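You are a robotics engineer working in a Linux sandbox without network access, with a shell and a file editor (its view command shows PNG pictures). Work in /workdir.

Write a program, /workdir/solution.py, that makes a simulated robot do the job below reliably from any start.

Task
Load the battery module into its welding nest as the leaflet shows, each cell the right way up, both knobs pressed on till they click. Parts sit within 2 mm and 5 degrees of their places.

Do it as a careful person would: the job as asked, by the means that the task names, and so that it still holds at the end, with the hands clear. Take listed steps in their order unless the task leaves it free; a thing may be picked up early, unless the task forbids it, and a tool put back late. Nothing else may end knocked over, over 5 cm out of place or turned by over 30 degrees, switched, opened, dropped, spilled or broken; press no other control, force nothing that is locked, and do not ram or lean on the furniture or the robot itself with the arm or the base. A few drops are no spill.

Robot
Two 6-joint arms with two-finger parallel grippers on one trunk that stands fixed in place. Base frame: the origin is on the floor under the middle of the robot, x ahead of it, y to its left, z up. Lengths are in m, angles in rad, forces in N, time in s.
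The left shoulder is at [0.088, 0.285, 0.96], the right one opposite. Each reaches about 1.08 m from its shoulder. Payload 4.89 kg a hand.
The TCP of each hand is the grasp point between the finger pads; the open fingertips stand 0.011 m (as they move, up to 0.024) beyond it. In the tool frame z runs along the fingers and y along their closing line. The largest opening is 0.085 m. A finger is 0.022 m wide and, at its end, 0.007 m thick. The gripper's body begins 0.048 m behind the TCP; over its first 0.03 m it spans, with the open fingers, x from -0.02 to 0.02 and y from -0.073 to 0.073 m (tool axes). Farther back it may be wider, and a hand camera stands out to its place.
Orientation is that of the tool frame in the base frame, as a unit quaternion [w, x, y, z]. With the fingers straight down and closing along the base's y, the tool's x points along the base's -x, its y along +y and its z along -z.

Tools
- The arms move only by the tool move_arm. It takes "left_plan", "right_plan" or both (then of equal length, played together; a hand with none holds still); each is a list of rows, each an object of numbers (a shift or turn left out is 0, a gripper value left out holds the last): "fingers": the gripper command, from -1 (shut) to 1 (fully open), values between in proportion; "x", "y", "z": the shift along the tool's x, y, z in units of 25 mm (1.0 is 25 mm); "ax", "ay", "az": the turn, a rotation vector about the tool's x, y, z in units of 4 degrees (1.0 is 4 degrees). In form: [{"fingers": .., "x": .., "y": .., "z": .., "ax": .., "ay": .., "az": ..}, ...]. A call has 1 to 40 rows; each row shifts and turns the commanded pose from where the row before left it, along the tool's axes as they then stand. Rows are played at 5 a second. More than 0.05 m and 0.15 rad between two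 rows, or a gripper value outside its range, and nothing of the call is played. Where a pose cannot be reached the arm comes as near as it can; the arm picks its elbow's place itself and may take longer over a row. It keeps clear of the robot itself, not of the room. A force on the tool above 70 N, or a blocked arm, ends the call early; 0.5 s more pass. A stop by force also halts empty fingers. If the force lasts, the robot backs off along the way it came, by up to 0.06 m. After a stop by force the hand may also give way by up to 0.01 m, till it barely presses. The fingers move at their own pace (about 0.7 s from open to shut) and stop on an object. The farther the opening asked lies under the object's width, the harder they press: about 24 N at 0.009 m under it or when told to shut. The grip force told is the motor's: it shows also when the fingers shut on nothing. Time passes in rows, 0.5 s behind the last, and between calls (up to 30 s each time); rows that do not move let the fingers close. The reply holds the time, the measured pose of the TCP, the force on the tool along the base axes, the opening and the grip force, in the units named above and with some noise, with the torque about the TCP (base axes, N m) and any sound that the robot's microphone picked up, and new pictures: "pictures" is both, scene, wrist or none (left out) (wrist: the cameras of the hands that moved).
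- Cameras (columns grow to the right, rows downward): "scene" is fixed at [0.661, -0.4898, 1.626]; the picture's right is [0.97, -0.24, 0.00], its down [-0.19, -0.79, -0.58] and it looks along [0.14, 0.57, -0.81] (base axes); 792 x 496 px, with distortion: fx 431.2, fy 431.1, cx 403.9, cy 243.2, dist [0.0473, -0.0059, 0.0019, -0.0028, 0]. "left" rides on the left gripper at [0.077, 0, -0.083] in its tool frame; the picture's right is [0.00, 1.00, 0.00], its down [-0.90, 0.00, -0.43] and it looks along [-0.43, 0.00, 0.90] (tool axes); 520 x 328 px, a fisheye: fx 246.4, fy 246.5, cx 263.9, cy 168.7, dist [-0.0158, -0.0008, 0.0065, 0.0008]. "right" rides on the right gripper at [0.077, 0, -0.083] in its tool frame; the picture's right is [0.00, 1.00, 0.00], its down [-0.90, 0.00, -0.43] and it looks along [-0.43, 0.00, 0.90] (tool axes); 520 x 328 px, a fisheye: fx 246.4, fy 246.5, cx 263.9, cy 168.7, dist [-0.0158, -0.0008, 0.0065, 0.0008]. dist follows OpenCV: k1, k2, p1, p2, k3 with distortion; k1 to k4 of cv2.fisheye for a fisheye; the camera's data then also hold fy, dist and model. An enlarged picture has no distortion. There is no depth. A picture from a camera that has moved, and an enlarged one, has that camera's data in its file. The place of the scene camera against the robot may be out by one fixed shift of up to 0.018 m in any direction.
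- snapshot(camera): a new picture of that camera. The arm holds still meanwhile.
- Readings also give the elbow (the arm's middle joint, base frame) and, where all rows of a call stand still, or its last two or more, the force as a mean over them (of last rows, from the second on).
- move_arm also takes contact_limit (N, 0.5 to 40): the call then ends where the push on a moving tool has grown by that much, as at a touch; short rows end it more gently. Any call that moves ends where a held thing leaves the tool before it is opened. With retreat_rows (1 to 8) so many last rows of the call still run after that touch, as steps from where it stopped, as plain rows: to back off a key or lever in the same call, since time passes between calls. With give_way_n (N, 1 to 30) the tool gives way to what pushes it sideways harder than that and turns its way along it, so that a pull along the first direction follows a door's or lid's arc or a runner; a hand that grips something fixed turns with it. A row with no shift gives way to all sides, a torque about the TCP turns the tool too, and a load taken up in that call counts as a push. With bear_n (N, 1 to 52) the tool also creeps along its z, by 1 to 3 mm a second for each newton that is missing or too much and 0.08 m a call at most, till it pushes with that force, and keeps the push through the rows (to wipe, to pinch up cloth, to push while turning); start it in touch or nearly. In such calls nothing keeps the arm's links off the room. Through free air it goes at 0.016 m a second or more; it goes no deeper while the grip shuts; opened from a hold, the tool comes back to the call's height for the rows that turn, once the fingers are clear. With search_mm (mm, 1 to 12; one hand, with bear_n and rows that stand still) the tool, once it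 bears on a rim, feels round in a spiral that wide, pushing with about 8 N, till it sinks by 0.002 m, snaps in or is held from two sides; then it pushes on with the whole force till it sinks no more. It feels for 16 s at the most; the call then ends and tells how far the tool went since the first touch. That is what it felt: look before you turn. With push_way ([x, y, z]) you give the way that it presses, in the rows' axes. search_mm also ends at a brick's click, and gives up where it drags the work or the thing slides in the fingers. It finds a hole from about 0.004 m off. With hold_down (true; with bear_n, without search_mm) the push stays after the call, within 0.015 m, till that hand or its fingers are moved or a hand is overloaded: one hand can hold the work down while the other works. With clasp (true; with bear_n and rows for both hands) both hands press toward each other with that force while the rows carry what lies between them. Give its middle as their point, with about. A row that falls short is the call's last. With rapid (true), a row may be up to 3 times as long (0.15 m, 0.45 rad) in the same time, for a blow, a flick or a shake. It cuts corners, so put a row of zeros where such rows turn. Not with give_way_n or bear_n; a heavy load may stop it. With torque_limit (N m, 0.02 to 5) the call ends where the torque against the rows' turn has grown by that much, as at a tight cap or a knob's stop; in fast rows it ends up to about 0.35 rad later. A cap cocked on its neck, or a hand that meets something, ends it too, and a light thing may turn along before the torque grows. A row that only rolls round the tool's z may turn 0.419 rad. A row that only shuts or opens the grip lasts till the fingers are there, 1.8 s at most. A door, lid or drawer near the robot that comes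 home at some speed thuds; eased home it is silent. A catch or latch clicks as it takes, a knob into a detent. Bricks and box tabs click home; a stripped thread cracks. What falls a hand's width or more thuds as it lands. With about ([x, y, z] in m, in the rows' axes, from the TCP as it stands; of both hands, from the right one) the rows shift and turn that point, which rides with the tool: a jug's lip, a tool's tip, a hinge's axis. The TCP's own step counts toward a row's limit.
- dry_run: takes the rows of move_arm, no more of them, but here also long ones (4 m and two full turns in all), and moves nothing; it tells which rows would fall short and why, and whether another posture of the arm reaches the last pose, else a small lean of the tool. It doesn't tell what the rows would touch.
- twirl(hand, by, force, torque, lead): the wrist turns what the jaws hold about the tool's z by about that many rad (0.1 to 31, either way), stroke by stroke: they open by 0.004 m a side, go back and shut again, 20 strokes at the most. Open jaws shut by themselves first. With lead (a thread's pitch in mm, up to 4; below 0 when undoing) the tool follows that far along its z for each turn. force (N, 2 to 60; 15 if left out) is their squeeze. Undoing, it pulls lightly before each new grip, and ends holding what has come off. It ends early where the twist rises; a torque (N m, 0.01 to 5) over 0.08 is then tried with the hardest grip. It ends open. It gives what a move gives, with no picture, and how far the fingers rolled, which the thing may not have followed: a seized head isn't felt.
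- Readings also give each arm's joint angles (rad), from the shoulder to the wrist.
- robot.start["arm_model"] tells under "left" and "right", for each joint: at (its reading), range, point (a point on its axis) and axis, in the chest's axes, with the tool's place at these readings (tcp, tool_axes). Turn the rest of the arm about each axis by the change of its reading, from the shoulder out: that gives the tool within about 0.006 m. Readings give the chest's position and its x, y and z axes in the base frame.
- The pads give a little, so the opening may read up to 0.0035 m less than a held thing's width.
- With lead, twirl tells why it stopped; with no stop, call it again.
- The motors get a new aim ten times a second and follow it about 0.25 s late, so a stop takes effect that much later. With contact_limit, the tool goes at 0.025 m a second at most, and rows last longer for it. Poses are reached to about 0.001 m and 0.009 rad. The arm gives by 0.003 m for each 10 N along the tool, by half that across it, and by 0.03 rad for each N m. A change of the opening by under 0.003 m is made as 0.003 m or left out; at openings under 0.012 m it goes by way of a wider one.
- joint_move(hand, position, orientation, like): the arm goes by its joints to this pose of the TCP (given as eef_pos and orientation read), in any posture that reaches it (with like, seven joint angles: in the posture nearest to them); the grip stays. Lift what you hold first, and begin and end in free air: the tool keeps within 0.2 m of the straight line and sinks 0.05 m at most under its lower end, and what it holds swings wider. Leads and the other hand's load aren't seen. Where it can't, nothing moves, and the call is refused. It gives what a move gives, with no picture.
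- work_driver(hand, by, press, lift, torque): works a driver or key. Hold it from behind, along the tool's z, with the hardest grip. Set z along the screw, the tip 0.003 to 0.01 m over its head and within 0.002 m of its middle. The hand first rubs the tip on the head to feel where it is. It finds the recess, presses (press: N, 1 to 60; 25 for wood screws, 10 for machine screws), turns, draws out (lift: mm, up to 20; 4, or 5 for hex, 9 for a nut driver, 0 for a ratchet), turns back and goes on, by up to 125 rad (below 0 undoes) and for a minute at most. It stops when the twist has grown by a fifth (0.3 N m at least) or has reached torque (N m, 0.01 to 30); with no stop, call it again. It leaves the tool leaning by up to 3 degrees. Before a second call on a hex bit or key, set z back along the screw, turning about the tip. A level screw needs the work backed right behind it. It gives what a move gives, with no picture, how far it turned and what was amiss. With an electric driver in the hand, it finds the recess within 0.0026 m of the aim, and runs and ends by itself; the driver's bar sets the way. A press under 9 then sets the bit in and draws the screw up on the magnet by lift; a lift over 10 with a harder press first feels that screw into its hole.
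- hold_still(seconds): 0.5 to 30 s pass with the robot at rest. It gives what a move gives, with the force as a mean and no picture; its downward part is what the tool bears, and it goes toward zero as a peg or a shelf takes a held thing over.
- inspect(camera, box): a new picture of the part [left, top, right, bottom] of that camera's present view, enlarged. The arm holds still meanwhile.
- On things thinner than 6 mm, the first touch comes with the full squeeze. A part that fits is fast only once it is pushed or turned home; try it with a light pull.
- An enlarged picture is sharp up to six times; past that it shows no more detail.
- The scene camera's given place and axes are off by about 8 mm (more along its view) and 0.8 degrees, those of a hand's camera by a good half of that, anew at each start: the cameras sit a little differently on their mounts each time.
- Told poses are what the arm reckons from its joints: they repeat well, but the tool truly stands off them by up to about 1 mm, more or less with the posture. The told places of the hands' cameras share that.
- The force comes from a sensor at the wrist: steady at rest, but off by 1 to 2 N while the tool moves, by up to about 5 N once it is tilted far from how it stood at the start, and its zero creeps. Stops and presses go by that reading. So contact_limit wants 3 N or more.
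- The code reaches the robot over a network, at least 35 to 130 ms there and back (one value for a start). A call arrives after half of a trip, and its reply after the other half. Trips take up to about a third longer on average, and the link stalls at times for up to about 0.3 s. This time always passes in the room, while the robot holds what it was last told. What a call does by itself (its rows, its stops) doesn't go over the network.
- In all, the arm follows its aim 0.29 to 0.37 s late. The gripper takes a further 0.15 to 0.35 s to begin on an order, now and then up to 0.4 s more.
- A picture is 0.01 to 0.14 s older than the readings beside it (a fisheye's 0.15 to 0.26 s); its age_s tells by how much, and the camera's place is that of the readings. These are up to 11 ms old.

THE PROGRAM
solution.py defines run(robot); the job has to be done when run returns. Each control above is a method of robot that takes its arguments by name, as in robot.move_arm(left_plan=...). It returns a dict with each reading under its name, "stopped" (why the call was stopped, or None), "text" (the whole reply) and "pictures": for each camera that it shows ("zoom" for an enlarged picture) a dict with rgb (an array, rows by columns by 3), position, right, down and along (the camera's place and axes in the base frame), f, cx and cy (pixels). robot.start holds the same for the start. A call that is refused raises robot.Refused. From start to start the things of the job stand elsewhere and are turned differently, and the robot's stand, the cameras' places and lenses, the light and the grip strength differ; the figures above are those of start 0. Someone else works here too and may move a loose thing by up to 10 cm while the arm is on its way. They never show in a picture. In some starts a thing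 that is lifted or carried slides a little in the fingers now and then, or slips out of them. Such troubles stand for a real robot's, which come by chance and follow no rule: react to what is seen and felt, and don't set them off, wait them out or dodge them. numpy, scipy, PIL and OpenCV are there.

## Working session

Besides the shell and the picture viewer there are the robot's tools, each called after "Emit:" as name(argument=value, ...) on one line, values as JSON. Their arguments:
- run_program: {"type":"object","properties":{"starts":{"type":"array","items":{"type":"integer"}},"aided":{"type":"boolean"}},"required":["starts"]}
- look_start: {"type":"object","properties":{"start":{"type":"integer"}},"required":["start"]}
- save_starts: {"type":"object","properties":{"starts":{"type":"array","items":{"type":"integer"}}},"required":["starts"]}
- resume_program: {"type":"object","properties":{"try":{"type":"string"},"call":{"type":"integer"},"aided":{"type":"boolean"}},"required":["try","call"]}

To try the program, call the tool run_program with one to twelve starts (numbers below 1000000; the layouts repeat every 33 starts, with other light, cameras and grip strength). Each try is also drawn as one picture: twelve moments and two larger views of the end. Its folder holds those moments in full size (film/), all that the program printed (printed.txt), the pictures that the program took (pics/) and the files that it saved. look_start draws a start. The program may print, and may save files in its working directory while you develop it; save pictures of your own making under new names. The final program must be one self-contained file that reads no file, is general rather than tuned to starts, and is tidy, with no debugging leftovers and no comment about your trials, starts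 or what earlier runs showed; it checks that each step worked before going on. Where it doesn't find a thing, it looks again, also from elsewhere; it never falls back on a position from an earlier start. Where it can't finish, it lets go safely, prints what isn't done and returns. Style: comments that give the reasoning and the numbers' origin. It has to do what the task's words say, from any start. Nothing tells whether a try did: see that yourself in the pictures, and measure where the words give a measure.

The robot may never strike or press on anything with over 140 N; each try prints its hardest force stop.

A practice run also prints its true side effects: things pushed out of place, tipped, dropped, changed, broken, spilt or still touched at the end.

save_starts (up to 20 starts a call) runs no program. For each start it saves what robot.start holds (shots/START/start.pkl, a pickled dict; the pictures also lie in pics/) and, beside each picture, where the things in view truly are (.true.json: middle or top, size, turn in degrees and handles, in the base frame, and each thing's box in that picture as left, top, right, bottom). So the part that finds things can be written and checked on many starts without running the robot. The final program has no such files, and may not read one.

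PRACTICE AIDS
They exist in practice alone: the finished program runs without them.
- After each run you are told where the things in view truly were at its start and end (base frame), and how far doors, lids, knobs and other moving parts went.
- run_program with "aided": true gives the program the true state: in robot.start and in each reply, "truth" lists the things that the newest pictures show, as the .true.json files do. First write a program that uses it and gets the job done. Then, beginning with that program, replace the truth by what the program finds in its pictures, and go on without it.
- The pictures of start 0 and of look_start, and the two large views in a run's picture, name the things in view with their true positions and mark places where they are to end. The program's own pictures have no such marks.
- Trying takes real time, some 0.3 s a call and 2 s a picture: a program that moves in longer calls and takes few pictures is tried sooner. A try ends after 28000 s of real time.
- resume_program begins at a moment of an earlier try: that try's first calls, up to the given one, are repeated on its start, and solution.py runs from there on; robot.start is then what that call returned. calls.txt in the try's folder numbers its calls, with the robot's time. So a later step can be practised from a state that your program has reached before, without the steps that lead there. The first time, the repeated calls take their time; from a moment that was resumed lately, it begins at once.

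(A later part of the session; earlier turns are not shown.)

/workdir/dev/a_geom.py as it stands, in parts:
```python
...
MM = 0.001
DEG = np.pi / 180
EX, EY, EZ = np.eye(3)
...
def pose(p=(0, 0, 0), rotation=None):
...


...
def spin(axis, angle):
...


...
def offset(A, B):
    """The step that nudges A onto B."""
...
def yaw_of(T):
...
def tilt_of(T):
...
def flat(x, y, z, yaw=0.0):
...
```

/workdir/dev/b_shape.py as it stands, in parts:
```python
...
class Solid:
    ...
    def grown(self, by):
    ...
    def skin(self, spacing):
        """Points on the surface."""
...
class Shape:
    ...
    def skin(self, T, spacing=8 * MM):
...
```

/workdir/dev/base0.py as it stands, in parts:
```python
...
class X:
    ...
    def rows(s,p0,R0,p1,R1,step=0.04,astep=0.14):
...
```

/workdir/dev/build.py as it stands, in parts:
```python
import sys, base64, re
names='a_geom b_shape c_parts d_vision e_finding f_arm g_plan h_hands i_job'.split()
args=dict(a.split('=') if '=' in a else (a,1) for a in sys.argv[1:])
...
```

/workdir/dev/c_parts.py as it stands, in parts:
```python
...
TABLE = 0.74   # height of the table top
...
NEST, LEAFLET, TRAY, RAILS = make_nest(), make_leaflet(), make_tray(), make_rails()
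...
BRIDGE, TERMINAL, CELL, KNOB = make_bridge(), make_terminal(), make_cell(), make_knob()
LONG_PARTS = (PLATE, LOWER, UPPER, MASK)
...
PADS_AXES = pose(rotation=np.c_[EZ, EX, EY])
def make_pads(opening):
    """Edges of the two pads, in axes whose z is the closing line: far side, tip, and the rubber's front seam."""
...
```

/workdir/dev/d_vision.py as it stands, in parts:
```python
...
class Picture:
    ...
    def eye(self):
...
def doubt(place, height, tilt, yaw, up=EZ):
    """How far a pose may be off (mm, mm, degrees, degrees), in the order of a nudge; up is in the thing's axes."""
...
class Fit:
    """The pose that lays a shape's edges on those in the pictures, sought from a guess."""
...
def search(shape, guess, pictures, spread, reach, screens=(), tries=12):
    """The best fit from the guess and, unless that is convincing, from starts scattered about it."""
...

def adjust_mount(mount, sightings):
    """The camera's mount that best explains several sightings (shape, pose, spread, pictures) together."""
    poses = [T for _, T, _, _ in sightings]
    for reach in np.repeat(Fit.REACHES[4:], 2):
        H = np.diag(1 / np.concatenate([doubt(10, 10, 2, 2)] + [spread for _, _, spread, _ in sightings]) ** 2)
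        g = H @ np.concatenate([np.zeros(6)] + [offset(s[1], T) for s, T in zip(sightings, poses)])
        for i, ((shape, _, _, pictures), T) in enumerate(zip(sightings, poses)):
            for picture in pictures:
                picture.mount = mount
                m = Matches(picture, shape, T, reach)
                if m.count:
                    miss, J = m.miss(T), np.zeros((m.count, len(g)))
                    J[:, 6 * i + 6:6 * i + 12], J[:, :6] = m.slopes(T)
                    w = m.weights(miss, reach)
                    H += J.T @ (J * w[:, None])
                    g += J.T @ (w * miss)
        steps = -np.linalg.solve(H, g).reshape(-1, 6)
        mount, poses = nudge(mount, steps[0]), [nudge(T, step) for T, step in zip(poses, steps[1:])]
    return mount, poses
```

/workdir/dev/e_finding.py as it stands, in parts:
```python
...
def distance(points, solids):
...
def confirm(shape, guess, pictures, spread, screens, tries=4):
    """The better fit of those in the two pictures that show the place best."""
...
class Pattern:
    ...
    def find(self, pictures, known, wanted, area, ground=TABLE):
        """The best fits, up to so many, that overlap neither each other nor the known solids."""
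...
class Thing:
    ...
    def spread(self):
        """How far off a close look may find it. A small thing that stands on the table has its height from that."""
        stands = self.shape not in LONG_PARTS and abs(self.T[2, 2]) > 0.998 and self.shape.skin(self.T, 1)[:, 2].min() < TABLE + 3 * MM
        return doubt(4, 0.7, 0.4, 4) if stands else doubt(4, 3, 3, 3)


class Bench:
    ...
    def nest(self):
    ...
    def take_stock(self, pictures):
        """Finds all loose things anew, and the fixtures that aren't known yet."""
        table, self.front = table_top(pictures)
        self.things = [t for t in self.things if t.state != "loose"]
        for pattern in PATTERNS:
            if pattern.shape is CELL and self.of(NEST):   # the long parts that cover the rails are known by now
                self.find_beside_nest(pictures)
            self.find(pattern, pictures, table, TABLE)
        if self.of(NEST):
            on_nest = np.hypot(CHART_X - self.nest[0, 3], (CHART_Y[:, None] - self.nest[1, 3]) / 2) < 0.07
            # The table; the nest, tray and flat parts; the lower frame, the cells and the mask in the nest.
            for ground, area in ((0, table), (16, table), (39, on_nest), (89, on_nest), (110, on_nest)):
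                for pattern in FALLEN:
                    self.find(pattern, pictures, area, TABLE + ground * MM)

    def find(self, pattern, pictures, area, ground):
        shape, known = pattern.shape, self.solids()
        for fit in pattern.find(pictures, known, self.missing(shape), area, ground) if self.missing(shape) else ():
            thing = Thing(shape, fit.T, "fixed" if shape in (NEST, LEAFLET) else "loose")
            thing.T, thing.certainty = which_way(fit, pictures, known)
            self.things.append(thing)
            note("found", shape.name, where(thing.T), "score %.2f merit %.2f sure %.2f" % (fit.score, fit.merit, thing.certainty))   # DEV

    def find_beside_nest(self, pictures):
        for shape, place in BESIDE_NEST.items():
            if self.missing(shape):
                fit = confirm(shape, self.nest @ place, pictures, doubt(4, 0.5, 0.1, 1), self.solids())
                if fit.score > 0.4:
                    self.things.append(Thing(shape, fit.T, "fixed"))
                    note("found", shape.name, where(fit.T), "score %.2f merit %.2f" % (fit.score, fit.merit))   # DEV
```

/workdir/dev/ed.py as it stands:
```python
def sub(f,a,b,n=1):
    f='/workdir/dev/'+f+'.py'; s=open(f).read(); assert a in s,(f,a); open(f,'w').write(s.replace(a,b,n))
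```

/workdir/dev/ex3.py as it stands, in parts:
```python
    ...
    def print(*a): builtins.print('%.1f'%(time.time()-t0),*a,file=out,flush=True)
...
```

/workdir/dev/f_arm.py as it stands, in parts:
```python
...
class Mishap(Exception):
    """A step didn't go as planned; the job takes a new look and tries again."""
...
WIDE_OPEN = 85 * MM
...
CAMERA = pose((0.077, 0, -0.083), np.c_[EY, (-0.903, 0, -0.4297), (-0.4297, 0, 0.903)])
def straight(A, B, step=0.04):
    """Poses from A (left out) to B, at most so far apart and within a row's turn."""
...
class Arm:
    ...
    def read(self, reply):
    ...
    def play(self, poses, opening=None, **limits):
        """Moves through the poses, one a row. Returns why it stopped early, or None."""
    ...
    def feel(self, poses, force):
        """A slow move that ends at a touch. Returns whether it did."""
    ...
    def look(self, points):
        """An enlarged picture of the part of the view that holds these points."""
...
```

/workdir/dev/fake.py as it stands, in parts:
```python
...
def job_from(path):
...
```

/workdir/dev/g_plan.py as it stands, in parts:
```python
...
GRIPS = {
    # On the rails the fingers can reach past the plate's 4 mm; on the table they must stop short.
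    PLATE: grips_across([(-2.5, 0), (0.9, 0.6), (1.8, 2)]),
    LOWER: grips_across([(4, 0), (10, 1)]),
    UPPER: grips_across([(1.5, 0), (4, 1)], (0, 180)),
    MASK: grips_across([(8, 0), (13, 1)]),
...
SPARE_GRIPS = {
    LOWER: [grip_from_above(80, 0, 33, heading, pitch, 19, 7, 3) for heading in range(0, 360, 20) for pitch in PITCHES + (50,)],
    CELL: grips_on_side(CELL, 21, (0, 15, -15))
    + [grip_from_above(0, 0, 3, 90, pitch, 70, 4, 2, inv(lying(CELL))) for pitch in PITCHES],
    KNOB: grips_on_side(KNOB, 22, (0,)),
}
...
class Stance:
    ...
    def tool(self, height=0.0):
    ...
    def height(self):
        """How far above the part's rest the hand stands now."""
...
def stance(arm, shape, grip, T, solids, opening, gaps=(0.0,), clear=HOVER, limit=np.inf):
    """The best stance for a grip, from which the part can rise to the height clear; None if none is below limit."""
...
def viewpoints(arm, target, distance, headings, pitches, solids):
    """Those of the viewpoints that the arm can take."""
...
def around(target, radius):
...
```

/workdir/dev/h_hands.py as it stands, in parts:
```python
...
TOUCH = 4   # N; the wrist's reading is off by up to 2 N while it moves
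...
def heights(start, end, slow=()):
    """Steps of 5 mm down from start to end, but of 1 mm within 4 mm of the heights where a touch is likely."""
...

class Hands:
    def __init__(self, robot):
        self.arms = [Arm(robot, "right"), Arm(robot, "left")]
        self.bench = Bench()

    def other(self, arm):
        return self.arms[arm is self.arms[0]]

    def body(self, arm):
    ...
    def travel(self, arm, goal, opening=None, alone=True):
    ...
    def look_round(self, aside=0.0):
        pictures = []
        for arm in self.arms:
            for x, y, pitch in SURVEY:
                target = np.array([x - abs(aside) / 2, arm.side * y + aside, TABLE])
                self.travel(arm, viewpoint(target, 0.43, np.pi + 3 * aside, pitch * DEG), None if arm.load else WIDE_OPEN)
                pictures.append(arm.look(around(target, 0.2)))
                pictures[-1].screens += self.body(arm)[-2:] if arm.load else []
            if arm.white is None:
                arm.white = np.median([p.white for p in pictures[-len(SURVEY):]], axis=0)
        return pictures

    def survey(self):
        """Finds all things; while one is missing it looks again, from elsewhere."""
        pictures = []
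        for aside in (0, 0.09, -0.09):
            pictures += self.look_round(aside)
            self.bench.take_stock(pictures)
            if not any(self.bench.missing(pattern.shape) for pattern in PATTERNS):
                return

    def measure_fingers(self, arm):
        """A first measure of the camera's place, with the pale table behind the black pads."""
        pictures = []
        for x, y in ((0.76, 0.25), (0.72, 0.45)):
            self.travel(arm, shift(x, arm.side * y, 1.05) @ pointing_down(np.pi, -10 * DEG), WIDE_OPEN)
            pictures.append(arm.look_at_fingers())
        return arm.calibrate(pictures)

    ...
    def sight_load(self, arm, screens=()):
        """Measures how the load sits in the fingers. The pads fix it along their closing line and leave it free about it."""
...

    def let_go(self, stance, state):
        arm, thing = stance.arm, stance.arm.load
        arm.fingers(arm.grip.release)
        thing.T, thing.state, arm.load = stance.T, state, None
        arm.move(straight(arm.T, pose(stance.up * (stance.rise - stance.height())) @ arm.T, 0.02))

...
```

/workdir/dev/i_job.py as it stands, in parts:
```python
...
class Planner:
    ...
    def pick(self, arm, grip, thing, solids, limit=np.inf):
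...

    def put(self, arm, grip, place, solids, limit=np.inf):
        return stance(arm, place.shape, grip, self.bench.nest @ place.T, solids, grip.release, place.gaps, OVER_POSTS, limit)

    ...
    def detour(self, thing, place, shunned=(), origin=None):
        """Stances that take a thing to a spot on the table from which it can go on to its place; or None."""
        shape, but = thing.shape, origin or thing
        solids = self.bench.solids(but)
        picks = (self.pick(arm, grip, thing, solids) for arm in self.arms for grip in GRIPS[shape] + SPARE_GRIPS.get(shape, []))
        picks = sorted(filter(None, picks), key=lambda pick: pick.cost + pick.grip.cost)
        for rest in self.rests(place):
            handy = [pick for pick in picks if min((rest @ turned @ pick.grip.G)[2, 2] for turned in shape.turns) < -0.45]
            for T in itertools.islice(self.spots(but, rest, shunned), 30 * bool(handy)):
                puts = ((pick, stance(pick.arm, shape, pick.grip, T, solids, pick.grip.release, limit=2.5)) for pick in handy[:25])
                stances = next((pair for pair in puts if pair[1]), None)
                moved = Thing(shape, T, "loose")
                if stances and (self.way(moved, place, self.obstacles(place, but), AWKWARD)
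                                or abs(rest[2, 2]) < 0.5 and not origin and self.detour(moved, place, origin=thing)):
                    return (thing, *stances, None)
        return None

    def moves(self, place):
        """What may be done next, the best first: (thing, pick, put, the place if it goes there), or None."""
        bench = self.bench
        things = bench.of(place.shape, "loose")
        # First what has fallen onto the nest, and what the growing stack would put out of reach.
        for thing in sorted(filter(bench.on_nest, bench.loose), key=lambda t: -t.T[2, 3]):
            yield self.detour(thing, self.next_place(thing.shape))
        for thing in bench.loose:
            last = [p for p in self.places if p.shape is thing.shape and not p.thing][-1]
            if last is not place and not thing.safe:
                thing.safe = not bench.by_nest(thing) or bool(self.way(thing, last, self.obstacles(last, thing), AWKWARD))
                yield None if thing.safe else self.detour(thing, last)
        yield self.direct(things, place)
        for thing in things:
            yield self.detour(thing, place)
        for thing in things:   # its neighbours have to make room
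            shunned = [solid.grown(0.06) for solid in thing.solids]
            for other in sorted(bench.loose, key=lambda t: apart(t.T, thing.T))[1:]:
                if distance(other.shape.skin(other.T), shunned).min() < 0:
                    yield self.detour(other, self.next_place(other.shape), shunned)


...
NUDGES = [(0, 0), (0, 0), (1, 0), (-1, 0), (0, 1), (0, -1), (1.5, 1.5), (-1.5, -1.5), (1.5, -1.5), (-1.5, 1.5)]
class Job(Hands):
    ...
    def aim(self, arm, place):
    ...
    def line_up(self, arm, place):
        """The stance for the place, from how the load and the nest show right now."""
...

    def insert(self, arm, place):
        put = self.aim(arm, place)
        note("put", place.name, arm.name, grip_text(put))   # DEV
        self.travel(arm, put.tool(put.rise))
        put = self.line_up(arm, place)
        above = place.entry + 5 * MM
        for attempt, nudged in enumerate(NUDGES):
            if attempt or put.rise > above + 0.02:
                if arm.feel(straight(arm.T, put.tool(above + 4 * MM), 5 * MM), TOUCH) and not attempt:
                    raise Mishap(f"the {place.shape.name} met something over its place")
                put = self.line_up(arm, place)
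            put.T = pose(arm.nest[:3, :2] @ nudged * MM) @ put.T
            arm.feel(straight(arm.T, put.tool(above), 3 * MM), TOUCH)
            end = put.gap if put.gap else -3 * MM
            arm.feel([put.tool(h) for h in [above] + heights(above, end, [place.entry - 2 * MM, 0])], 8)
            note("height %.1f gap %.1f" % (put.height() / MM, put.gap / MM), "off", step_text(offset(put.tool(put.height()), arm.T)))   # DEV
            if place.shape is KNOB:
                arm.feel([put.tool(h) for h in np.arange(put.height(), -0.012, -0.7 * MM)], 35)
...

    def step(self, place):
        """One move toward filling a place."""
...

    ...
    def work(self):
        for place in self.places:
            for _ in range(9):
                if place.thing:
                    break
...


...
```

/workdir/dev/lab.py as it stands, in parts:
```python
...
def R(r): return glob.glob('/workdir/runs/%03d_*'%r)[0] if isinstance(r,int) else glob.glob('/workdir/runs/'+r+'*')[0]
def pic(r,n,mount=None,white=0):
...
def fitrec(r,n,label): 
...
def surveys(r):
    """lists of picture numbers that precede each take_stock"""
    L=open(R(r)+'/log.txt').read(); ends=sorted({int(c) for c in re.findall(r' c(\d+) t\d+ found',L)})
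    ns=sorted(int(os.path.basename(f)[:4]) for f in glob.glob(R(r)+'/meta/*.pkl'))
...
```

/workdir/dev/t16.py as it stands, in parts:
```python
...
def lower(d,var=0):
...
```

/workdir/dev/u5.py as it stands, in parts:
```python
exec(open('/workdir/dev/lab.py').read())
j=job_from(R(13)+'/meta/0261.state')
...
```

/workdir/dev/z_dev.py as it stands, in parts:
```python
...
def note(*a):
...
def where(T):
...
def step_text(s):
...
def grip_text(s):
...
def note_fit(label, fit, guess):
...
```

```bash
cd /workdir && export OPENBLAS_NUM_THREADS=1
python3 - <<'E'
import sys; sys.path.insert(0,'/workdir/dev')
from ed import sub
# arm
sub('f_arm','''        self.force = np.array(reply[self.name + "_contact_force"])
''','''        self.wrench = np.r_[reply[self.name + "_contact_force"], reply[self.name + "_wrist_torque"]]
''')
sub('f_arm','def play(self, poses, opening=None, **limits):','def play(self, poses, opening=None, rests=1, **limits):')
sub('f_arm','''        rows.append({})   # a row of rest, in which the arm catches up
''','''        rows += [{} for _ in range(rests)]   # the arm catches up in one; over more, the force is averaged
''')
sub('f_arm','''    def feel(self, poses, force):
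        """A slow move that ends at a touch. Returns whether it did."""
        return bool(self.play(poses, contact_limit=force))
''','''    def feel(self, poses, force, rests=1):
        """A slow move that ends at a touch. Returns whether it did."""
        return bool(self.play(poses, rests=rests, contact_limit=force))
''')
# mount prior
sub('d_vision','''def adjust_mount(mount, sightings):
    """The camera's mount that best explains several sightings (shape, pose, spread, pictures) together."""''','''def adjust_mount(mount, nominal, sightings):
    """The camera's mount that best explains several sightings (shape, pose, spread, pictures) together."""''')
sub('d_vision','''        H = np.diag(1 / np.concatenate([doubt(10, 10, 2, 2)] + [spread for _, _, spread, _ in sightings]) ** 2)
        g = H @ np.concatenate([np.zeros(6)] + ''','''        # The views hardly tell a turn about the upright, so the turn is held close to the nominal one.
        H = np.diag(1 / np.concatenate([doubt(10, 10, 0.15, 0.15)] + [spread for _, _, spread, _ in sightings]) ** 2)
        g = H @ np.concatenate([offset(nominal, mount)] + ''')
sub('h_hands','adjust_mount(arm.mount, [pads','adjust_mount(arm.mount, CAMERA, [pads')
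E
cat > dev/u6.py <<'E'
exec(open('/workdir/dev/lab.py').read())
import inspect
src=open('/workdir/dev/d_vision.py').read(); src=src[src.index('def adjust_mount'):]
for r in (10,13,14):
    L=open(R(r)+'/log.txt').read()
    pads=[eval(x) for x in re.findall(r'fit pads .* pics (\[.*\])',L)]; nests=[eval(x) for x in re.findall(r'fit nest .* pics (\[.*\])',L)][::2][::-1]
    for pn,nn in zip(pads,nests):
        P=[pic(r,n) for n in pn]; N=[pic(r,n) for n in nn]
        for p in P: p.tool,p.screens=np.eye(4),[]
        m0=N[0].mount; f=fitrec(r,nn[-1],'nest')
        for s in (2,0.3,0.15,0.08):
            exec(src.replace('0.15, 0.15','%s, %s'%(s,s)))
            for p in N: p.mount=m0
            T0=Fit(NEST,f['guess'],N,doubt(4,1,0.05,2),2*MM).T
            m,(_,T)=adjust_mount(m0,CAMERA,[(make_pads(P[0].d['width']),PADS_AXES,doubt(.1,.1,.1,.1),P),(NEST,T0,doubt(4,.7,.05,2),N)])
            print(r,P[0].d['hand'],s,step_text(offset(CAMERA,m)),where(T))
E
python3 dev/u6.py
```

```text
10 right 2 [-1.3 3.2 -6.9 | 0.04 0.10 -0.03] (834.9 -240.3 755.9) yaw -90.1 tilt 0.0
10 right 0.3 [-1.3 3.2 -6.9 | 0.04 0.07 0.00] (834.9 -240.3 755.9) yaw -90.2 tilt 0.0
10 right 0.15 [-1.2 3.2 -6.9 | 0.03 0.05 0.02] (834.9 -240.3 755.9) yaw -90.2 tilt 0.0
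10 right 0.08 [-1.1 3.2 -6.9 | 0.03 0.03 0.01] (835.0 -240.4 755.9) yaw -90.1 tilt 0.0
10 left 2 [4.9 -1.4 -0.6 | -0.09 0.34 0.51] (835.0 -240.2 754.9) yaw -90.0 tilt 0.0
10 left 0.3 [4.9 -1.2 -0.6 | 0.02 0.27 0.34] (834.2 -240.4 755.0) yaw -89.9 tilt 0.0
10 left 0.15 [4.9 -1.6 0.1 | 0.00 0.07 0.07] (833.5 -241.6 755.0) yaw -89.7 tilt 0.0
10 left 0.08 [5.0 -1.7 0.3 | -0.00 0.02 0.02] (833.3 -241.9 755.0) yaw -89.7 tilt 0.0
13 right 2 [1.4 2.6 -3.6 | 0.44 -0.40 0.31] (835.3 -39.9 756.0) yaw -90.3 tilt 0.0
13 right 0.3 [0.9 2.5 -3.6 | 0.41 -0.22 0.08] (835.3 -39.9 756.1) yaw -90.0 tilt 0.0
13 right 0.15 [0.6 2.3 -3.6 | 0.36 -0.13 -0.02] (835.4 -39.9 756.2) yaw -89.9 tilt 0.0
13 right 0.08 [0.3 1.8 -3.6 | 0.17 -0.07 -0.05] (835.7 -39.7 756.2) yaw -90.0 tilt 0.0
13 left 2 [-3.6 -1.3 3.6 | 0.13 -0.13 -0.29] (834.8 -40.0 755.7) yaw -90.3 tilt 0.0
13 left 0.3 [-3.4 -1.4 3.6 | 0.12 -0.18 -0.21] (834.7 -40.0 755.7) yaw -90.4 tilt 0.0
13 left 0.15 [-3.4 -1.5 3.6 | 0.09 -0.18 -0.16] (834.8 -39.9 755.8) yaw -90.4 tilt 0.0
13 left 0.08 [-3.6 -1.6 3.7 | 0.03 -0.11 -0.09] (834.8 -39.6 755.8) yaw -90.4 tilt 0.0
14 right 2 [2.4 2.5 -3.6 | 0.46 -0.72 0.65] (835.5 -40.0 755.8) yaw -90.8 tilt 0.0
14 right 0.3 [1.0 2.4 -3.6 | 0.40 -0.28 0.08] (835.6 -39.9 755.9) yaw -90.2 tilt 0.0
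14 right 0.15 [0.6 2.2 -3.5 | 0.29 -0.17 -0.06] (835.9 -39.6 756.3) yaw -90.0 tilt 0.0
14 right 0.08 [0.4 1.8 -3.4 | 0.13 -0.09 -0.07] (836.2 -39.3 756.4) yaw -90.0 tilt 0.0
14 left 2 [-3.6 -1.4 3.7 | 0.09 -0.13 -0.31] (834.9 -39.9 755.1) yaw -90.3 tilt 0.0
14 left 0.3 [-3.4 -1.4 3.7 | 0.08 -0.18 -0.23] (834.9 -39.8 755.1) yaw -90.4 tilt 0.0
14 left 0.15 [-3.4 -1.5 3.7 | 0.08 -0.19 -0.17] (834.9 -39.8 755.0) yaw -90.5 tilt 0.0
14 left 0.08 [-3.5 -1.6 3.7 | 0.05 -0.15 -0.12] (834.9 -39.7 755.0) yaw -90.5 tilt 0.0
```

```bash
cd /workdir && export OPENBLAS_NUM_THREADS=1 && python3 - <<'E'
import sys; sys.path.insert(0,'/workdir/dev')
from ed import sub
sub('d_vision','''        # The views hardly tell a turn about the upright, so the turn is held close to the nominal one.
        H = np.diag(1 / np.concatenate([doubt(10, 10, 0.15, 0.15)]''','''        # A hand's camera sits within about 0.45 degrees of its nominal aim.
        H = np.diag(1 / np.concatenate([doubt(10, 10, 0.45, 0.45)]''')

# bench: keep what hasn't moved, and lay flat what lies on the bare table
sub('e_finding','''        self.things = [t for t in self.things if t.state != "loose"]
''','''        before, self.things = self.loose, [t for t in self.things if t.state != "loose"]
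''')
sub('e_finding','''                    self.find(pattern, pictures, area, TABLE + ground * MM)
''','''                    self.find(pattern, pictures, area, TABLE + ground * MM)
        for thing in self.loose:
            self.settle(thing, pictures)
            for old in before:   # of a thing that hasn't moved, it may be known already which way round it lies
                if old.certainty > thing.certainty and old.shape is thing.shape and old.matches(thing.T, 6 * MM, 6 * DEG):
                    thing.T, thing.certainty = old.T, old.certainty

    def settle(self, thing, pictures):
        """A long part with nothing under it lies flat on the table, which one view alone hardly shows."""
        level, others = flat(*thing.T[:2, 3], TABLE, yaw_of(thing.T)), self.solids(thing)
        if thing.shape in LONG_PARTS and tilt_of(thing.T) < 10 * DEG and distance(thing.shape.skin(level), others).min() > 0:
            free, flush = (confirm(thing.shape, T, pictures, spread, others, 0)
                           for T, spread in ((thing.T, thing.spread), (level, doubt(4, 0.7, 0.2, 3))))
            if flush.score > free.score - 0.12:
                thing.T = flush.T
''')
sub('e_finding','''        """How far off a close look may find it. A small thing that stands on the table has its height from that."""
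        stands = self.shape not in LONG_PARTS and abs(self.T[2, 2]) > 0.998 and self.shape.skin(self.T, 1)[:, 2].min() < TABLE + 3 * MM
        return doubt(4, 0.7, 0.4, 4) if stands else doubt(4, 3, 3, 3)
''','''        """How far off a close look may find it. A thing that stands level on the table has its height from that."""
        level = abs(self.T[2, 2]) > np.cos((0.5 if self.shape in LONG_PARTS else 3.5) * DEG)
        return doubt(4, 0.7, 0.3, 4) if level and self.shape.skin(self.T, 1)[:, 2].min() < TABLE + 3 * MM else doubt(4, 3, 3, 3)

    def matches(self, T, place, angle):
        """Whether the outline at T is this thing's, whichever way round it lies."""
        twins = [np.eye(4)] if self.shape.twin is None else [np.eye(4), self.shape.twin]
        steps = [offset(self.T @ turned @ twin, T) for turned in self.shape.turns for twin in twins]
        return any(np.linalg.norm(step[:3]) < place and np.linalg.norm(step[3:]) < angle for step in steps)
''')

sub('h_hands','''    def let_go(self, stance, state):''','''    def lower(self, stance, levels):
        """Leads the load down its guide, level by level, giving way to the side where the guide pushes it.

        The joints stick and slip by 0.7 mm, more than the holes' play, and a part that is left on a
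        chamfer tips in the pads at 3 N. At rest the wrist reads to 0.3 N and 0.02 N m."""
        arm, unloaded = stance.arm, stance.arm.wrench
        for level in levels:
            down = [pose(stance.up * (h - stance.height())) @ arm.T for h in heights(stance.height(), level, [0])]
            arm.feel(down, 10, rests=3)
            for _ in range(4 if level > stance.gap else 0):
                fx, fy, _, _, _, twist = arm.wrench - unloaded
                note("   lower %.1f" % (stance.height() / MM), np.round(arm.wrench - unloaded, 2))   # DEV
                if np.hypot(fx, fy) < 1.3 and abs(twist) < 0.07:
                    break
                # Two thirds of what the arm was measured to give: 0.3 mm a newton, 4.5 degrees a newton metre.
                T = spin(EZ, np.clip(3 * twist, -1, 1) * DEG) @ arm.T
                T[:3, 3] = arm.T[:3, 3] + np.clip([0.2 * fx, 0.2 * fy, 0], -1, 1) * MM
                arm.play([T], rests=3)
            if stance.height() > level + 3 * MM:
                return

    def let_go(self, stance, state):''')
sub('h_hands','''        return picture

    # Handling.''','''        return picture

    def sight_place(self, arm, place, thing):
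        """How a part shows in its place, from where the hand is and, if that leaves doubt, from elsewhere."""
        T, solids, fits = arm.nest @ place.T, self.bench.solids(thing), []
        top = T[:3, 3] * (1, 1, 0) + EZ * place.shape.skin(T, 1)[:, 2].max()
        others = viewpoints(arm, top, 0.24, np.array([180, 130, 230, 90, 270]) * DEG, (-10,), solids)
        for view in itertools.chain([None], itertools.islice(others, 2)):
            if view is not None:
                self.travel(arm, view, WIDE_OPEN)
            picture = arm.look(np.vstack([place.shape.skin(T, 1), around(top, 0.05)]))
            fits.append(search(place.shape, T, [picture], doubt(1, 5, 1.5, 1.5), 4 * MM, solids))
            note_fit("seated", fits[-1], T)   # DEV
            if seated(fits[-1], T):
                return fits[-1]
        return max(fits, key=lambda fit: fit.merit)

    # Handling.''')
sub('h_hands','''class Hands:''','''def seated(fit, T):
    """Whether a part shows at the pose T; one view from above tells its height to about 1.5 mm."""
    x, y, z = (fit.T - T)[:3, 3]
    return fit.score > 0.5 and np.hypot(x, y) < 2 * MM and abs(z) < 3 * MM and fit.T[:3, 2] @ T[:3, 2] > np.cos(3 * DEG)


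class Hands:''')

s=open('/workdir/dev/i_job.py').read()
a=s.index('    def insert(self'); b=s.index('    def step(self')
s=s[:a]+'''    def thread(self, put, place):
        """From just over its guide down to its seat. Returns whether the load got there, and level."""
        arm, long = put.arm, place.shape in LONG_PARTS
        if long:   # the posts' chamfers lie 2.5 to 4 mm under their tops
            self.lower(put, place.entry - np.array([2.5, 3.5, 4.5, 6.5]) * MM)
            before = arm.grip.G
            self.sight_load(arm, self.bench.solids())
            put.grip = arm.grip
            if put.height() > place.entry - 4 * MM or np.linalg.norm(offset(before, arm.grip.G)[3:]) > 1.2 * DEG:
                return False
        else:
            self.lower(put, [place.entry - 2.5 * MM])
        levels = np.arange(put.height() - 0.022, put.gap + 0.008, -0.022)
        self.lower(put, [*levels, put.gap or -3 * MM])
        note("height %.1f gap %.1f" % (put.height() / MM, put.gap / MM), "off", step_text(offset(put.tool(put.height()), arm.T)))   # DEV
        if place.shape is KNOB:
            arm.feel([put.tool(h) for h in np.arange(put.height(), -0.012, -0.7 * MM)], 35)
            note("knob height %.1f" % (put.height() / MM))   # DEV
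        return put.height() < put.gap + 1.5 * MM

    def insert(self, arm, place):
        put = self.aim(arm, place)
        note("put", place.name, arm.name, grip_text(put))   # DEV
        self.travel(arm, put.tool(put.rise))
        put = self.line_up(arm, place)
        above = place.entry + 4 * MM
        for attempt, nudged in enumerate(NUDGES):
            if attempt:
                arm.feel([pose(put.up * (h - put.height())) @ arm.T for h in heights(above + 5 * MM, put.height())[-2::-1]], 20)
            if attempt or put.rise > above + 0.02:
                if arm.feel(straight(arm.T, put.tool(above + 5 * MM), 5 * MM), TOUCH) and not attempt:
                    raise Mishap(f"the {place.shape.name} met something over its place")
                put = self.line_up(arm, place)
            put.T = pose(arm.nest[:3, :2] @ nudged * MM) @ put.T
            arm.feel(straight(arm.T, put.tool(above), 3 * MM), TOUCH, rests=3)
            if self.thread(put, place):
                break
        else:
            raise Mishap(f"the {place.shape.name} doesn't go in")
        thing = arm.load
        self.let_go(put, "loose")
        self.check(arm, place, thing)

    def check(self, arm, place, thing):
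        fit = self.sight_place(arm, place, thing)
        if seated(fit, arm.nest @ place.T):
            thing.T, thing.state, place.thing = self.bench.nest @ place.T, "placed", thing
        elif fit.score > 0.5:
            thing.T = fit.T   # it is taken out again, like anything that lies on the nest
        else:
            raise Mishap(f"the {place.shape.name} doesn't show in its place")

'''+s[b:]
s=s.replace('''        for thing in things:   # its neighbours have to make room
            shunned = [solid.grown(0.06) for solid in thing.solids]
''','''        for thing in things:   # its neighbours have to make room, if that helps
            if not any(self.picks(thing, bench.solids(*bench.loose))):
                continue
            shunned = [solid.grown(0.06) for solid in thing.solids]
''').replace('''        picks = (self.pick(arm, grip, thing, solids) for arm in self.arms for grip in GRIPS[shape] + SPARE_GRIPS.get(shape, []))
        picks = sorted(filter(None, picks), key=lambda pick: pick.cost + pick.grip.cost)
''','''        picks = sorted(self.picks(thing, solids), key=lambda pick: pick.cost + pick.grip.cost)
''').replace('''    def put(self, arm, grip, place''','''    def picks(self, thing, solids):
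        grips = GRIPS[thing.shape] + SPARE_GRIPS.get(thing.shape, [])
        return filter(None, (self.pick(arm, grip, thing, solids) for arm in self.arms for grip in grips))

    def put(self, arm, grip, place''').replace('for _ in range(9):\n                if place.thing','for _ in range(12):\n                if place.thing')
open('/workdir/dev/i_job.py','w').write(s)
E
cat > dev/u3.py <<'E'
exec(open('/workdir/dev/lab.py').read())
j=job_from(R(14)+'/meta/0052.state'); P=[pic(14,n) for n in surveys(14)[1]]
t=time.time(); j.bench.take_stock(P); print(time.time()-t)
for t in j.bench.loose: 
    if t.shape is not CELL: print(t.shape.name,where(t.T),t.certainty)
E
python3 dev/u3.py; python3 dev/build.py
```

```text
11.058959245681763
insulating plate (636.5 -99.1 739.9) yaw -91.0 tilt 0.0 inf
upper cell frame (734.9 26.8 742.6) yaw 87.0 tilt 1.4 0.15394005
lower cell frame (871.3 -292.9 749.5) yaw -60.8 tilt 0.4 inf
welding mask (694.0 271.5 740.1) yaw -91.0 tilt 0.0 inf
bridge bus bar (643.2 46.9 740.0) yaw 65.5 tilt 0.0 0.15284725
bridge bus bar (942.8 151.2 740.1) yaw 164.6 tilt 0.0 0.17020805
terminal bus bar (716.3 -119.3 740.2) yaw -1.0 tilt 0.0 0.46261355
knob (763.4 -179.5 740.0) yaw -0.0 tilt 0.0 inf
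knob (759.4 -98.2 740.0) yaw 0.0 tilt 0.0 inf
2119 lines
```

```bash
cd /workdir && python3 - <<'E'
import sys; sys.path.insert(0,'/workdir/dev')
from ed import sub
sub('h_hands','def lower(self, stance, levels):','def lower(self, stance, levels, unloaded):')
sub('h_hands','arm, unloaded = stance.arm, stance.arm.wrench','arm = stance.arm')
sub('i_job','''        arm, long = put.arm, place.shape in LONG_PARTS
        if long: ''','''        arm, unloaded = put.arm, put.arm.wrench
        if place.shape in LONG_PARTS: ''')
sub('i_job','4.5, 6.5]) * MM)','4.5, 6.5]) * MM, unloaded)')
sub('i_job','[place.entry - 2.5 * MM])','[place.entry - 2.5 * MM], unloaded)')
sub('i_job','put.gap or -3 * MM])','put.gap or -3 * MM], unloaded)')
E
python3 dev/build.py
```

```text
2119 lines
```

Emit:
run_program(starts=[29])

```text
start 29: the program ran to its end; ended at 845 s after 406 calls; force stops 0; side effects: bridge bar is still touched; picture: runs/016_start29/film.png
truly, at the start (base frame, m): insulating plate middle [0.735, -0.31, 0.752], turned -90.0 degrees; lower cell frame middle [0.869, -0.29, 0.779], turned 120.0 degrees; upper cell frame middle [0.736, 0.027, 0.748], turned 87.0 degrees; battery cell middle [0.828, 0.339, 0.775], turned -90.0 degrees; battery cell middle [1.005, 0.306, 0.775], turned 31.0 degrees; battery cell middle [0.828, 0.287, 0.775], turned -90.0 degrees; battery cell middle [0.933, 0.212, 0.775], turned 30.0 degrees; battery cell middle [0.828, 0.235, 0.775], turned -90.0 degrees; battery cell middle [0.882, 0.235, 0.775], turned -90.0 degrees; battery cell middle [0.828, 0.183, 0.775], turned -90.0 degrees; battery cell middle [0.882, 0.183, 0.775], turned -90.0 degrees; battery cell middle [0.828, 0.131, 0.775], turned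 -90.0 degrees; battery cell middle [0.882, 0.131, 0.775], turned -90.0 degrees; bridge bus bar middle [0.644, 0.047, 0.746], turned -115.0 degrees; bridge bus bar middle [0.943, 0.151, 0.746], turned -15.0 degrees; terminal bus bar middle [0.908, -0.038, 0.746], turned 15.0 degrees
truly, at the end (base frame, m): insulating plate middle [0.835, -0.04, 0.757], turned -90.0 degrees; lower cell frame middle [0.835, -0.04, 0.788], turned 90.0 degrees; upper cell frame middle [0.835, -0.04, 0.825], turned -90.0 degrees; battery cell middle [0.848, 0.012, 0.794], turned -135.0 degrees; battery cell middle [0.822, -0.092, 0.794], turned -13.0 degrees; battery cell middle [0.848, -0.014, 0.794], turned -60.0 degrees; battery cell middle [0.822, -0.066, 0.794], turned 91.0 degrees; battery cell middle [0.848, -0.066, 0.794], turned -30.0 degrees; battery cell middle [0.822, -0.014, 0.794], turned -1.0 degrees; battery cell middle [0.848, -0.092, 0.794], turned -135.0 degrees; battery cell middle [0.822, -0.04, 0.794], turned -116.0 degrees; battery cell middle [0.848, -0.04, 0.794], turned -45.0 degrees; battery cell middle [0.822, 0.012, 0.794], turned -6.0 degrees; bridge bus bar middle [0.834, -0.001, 0.845], turned 90.0 degrees; bridge bus bar middle [0.943, 0.151, 0.746], turned -15.0 degrees; terminal bus bar middle [0.835, -0.092, 0.835], turned -90.0 degrees
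terminal bus bar: the terminal bus bar has slid too far in the fingers
left bridge bus bar: the bridge bus bar has slid too far in the fingers
there is no room to put the bridge bus bar down
```

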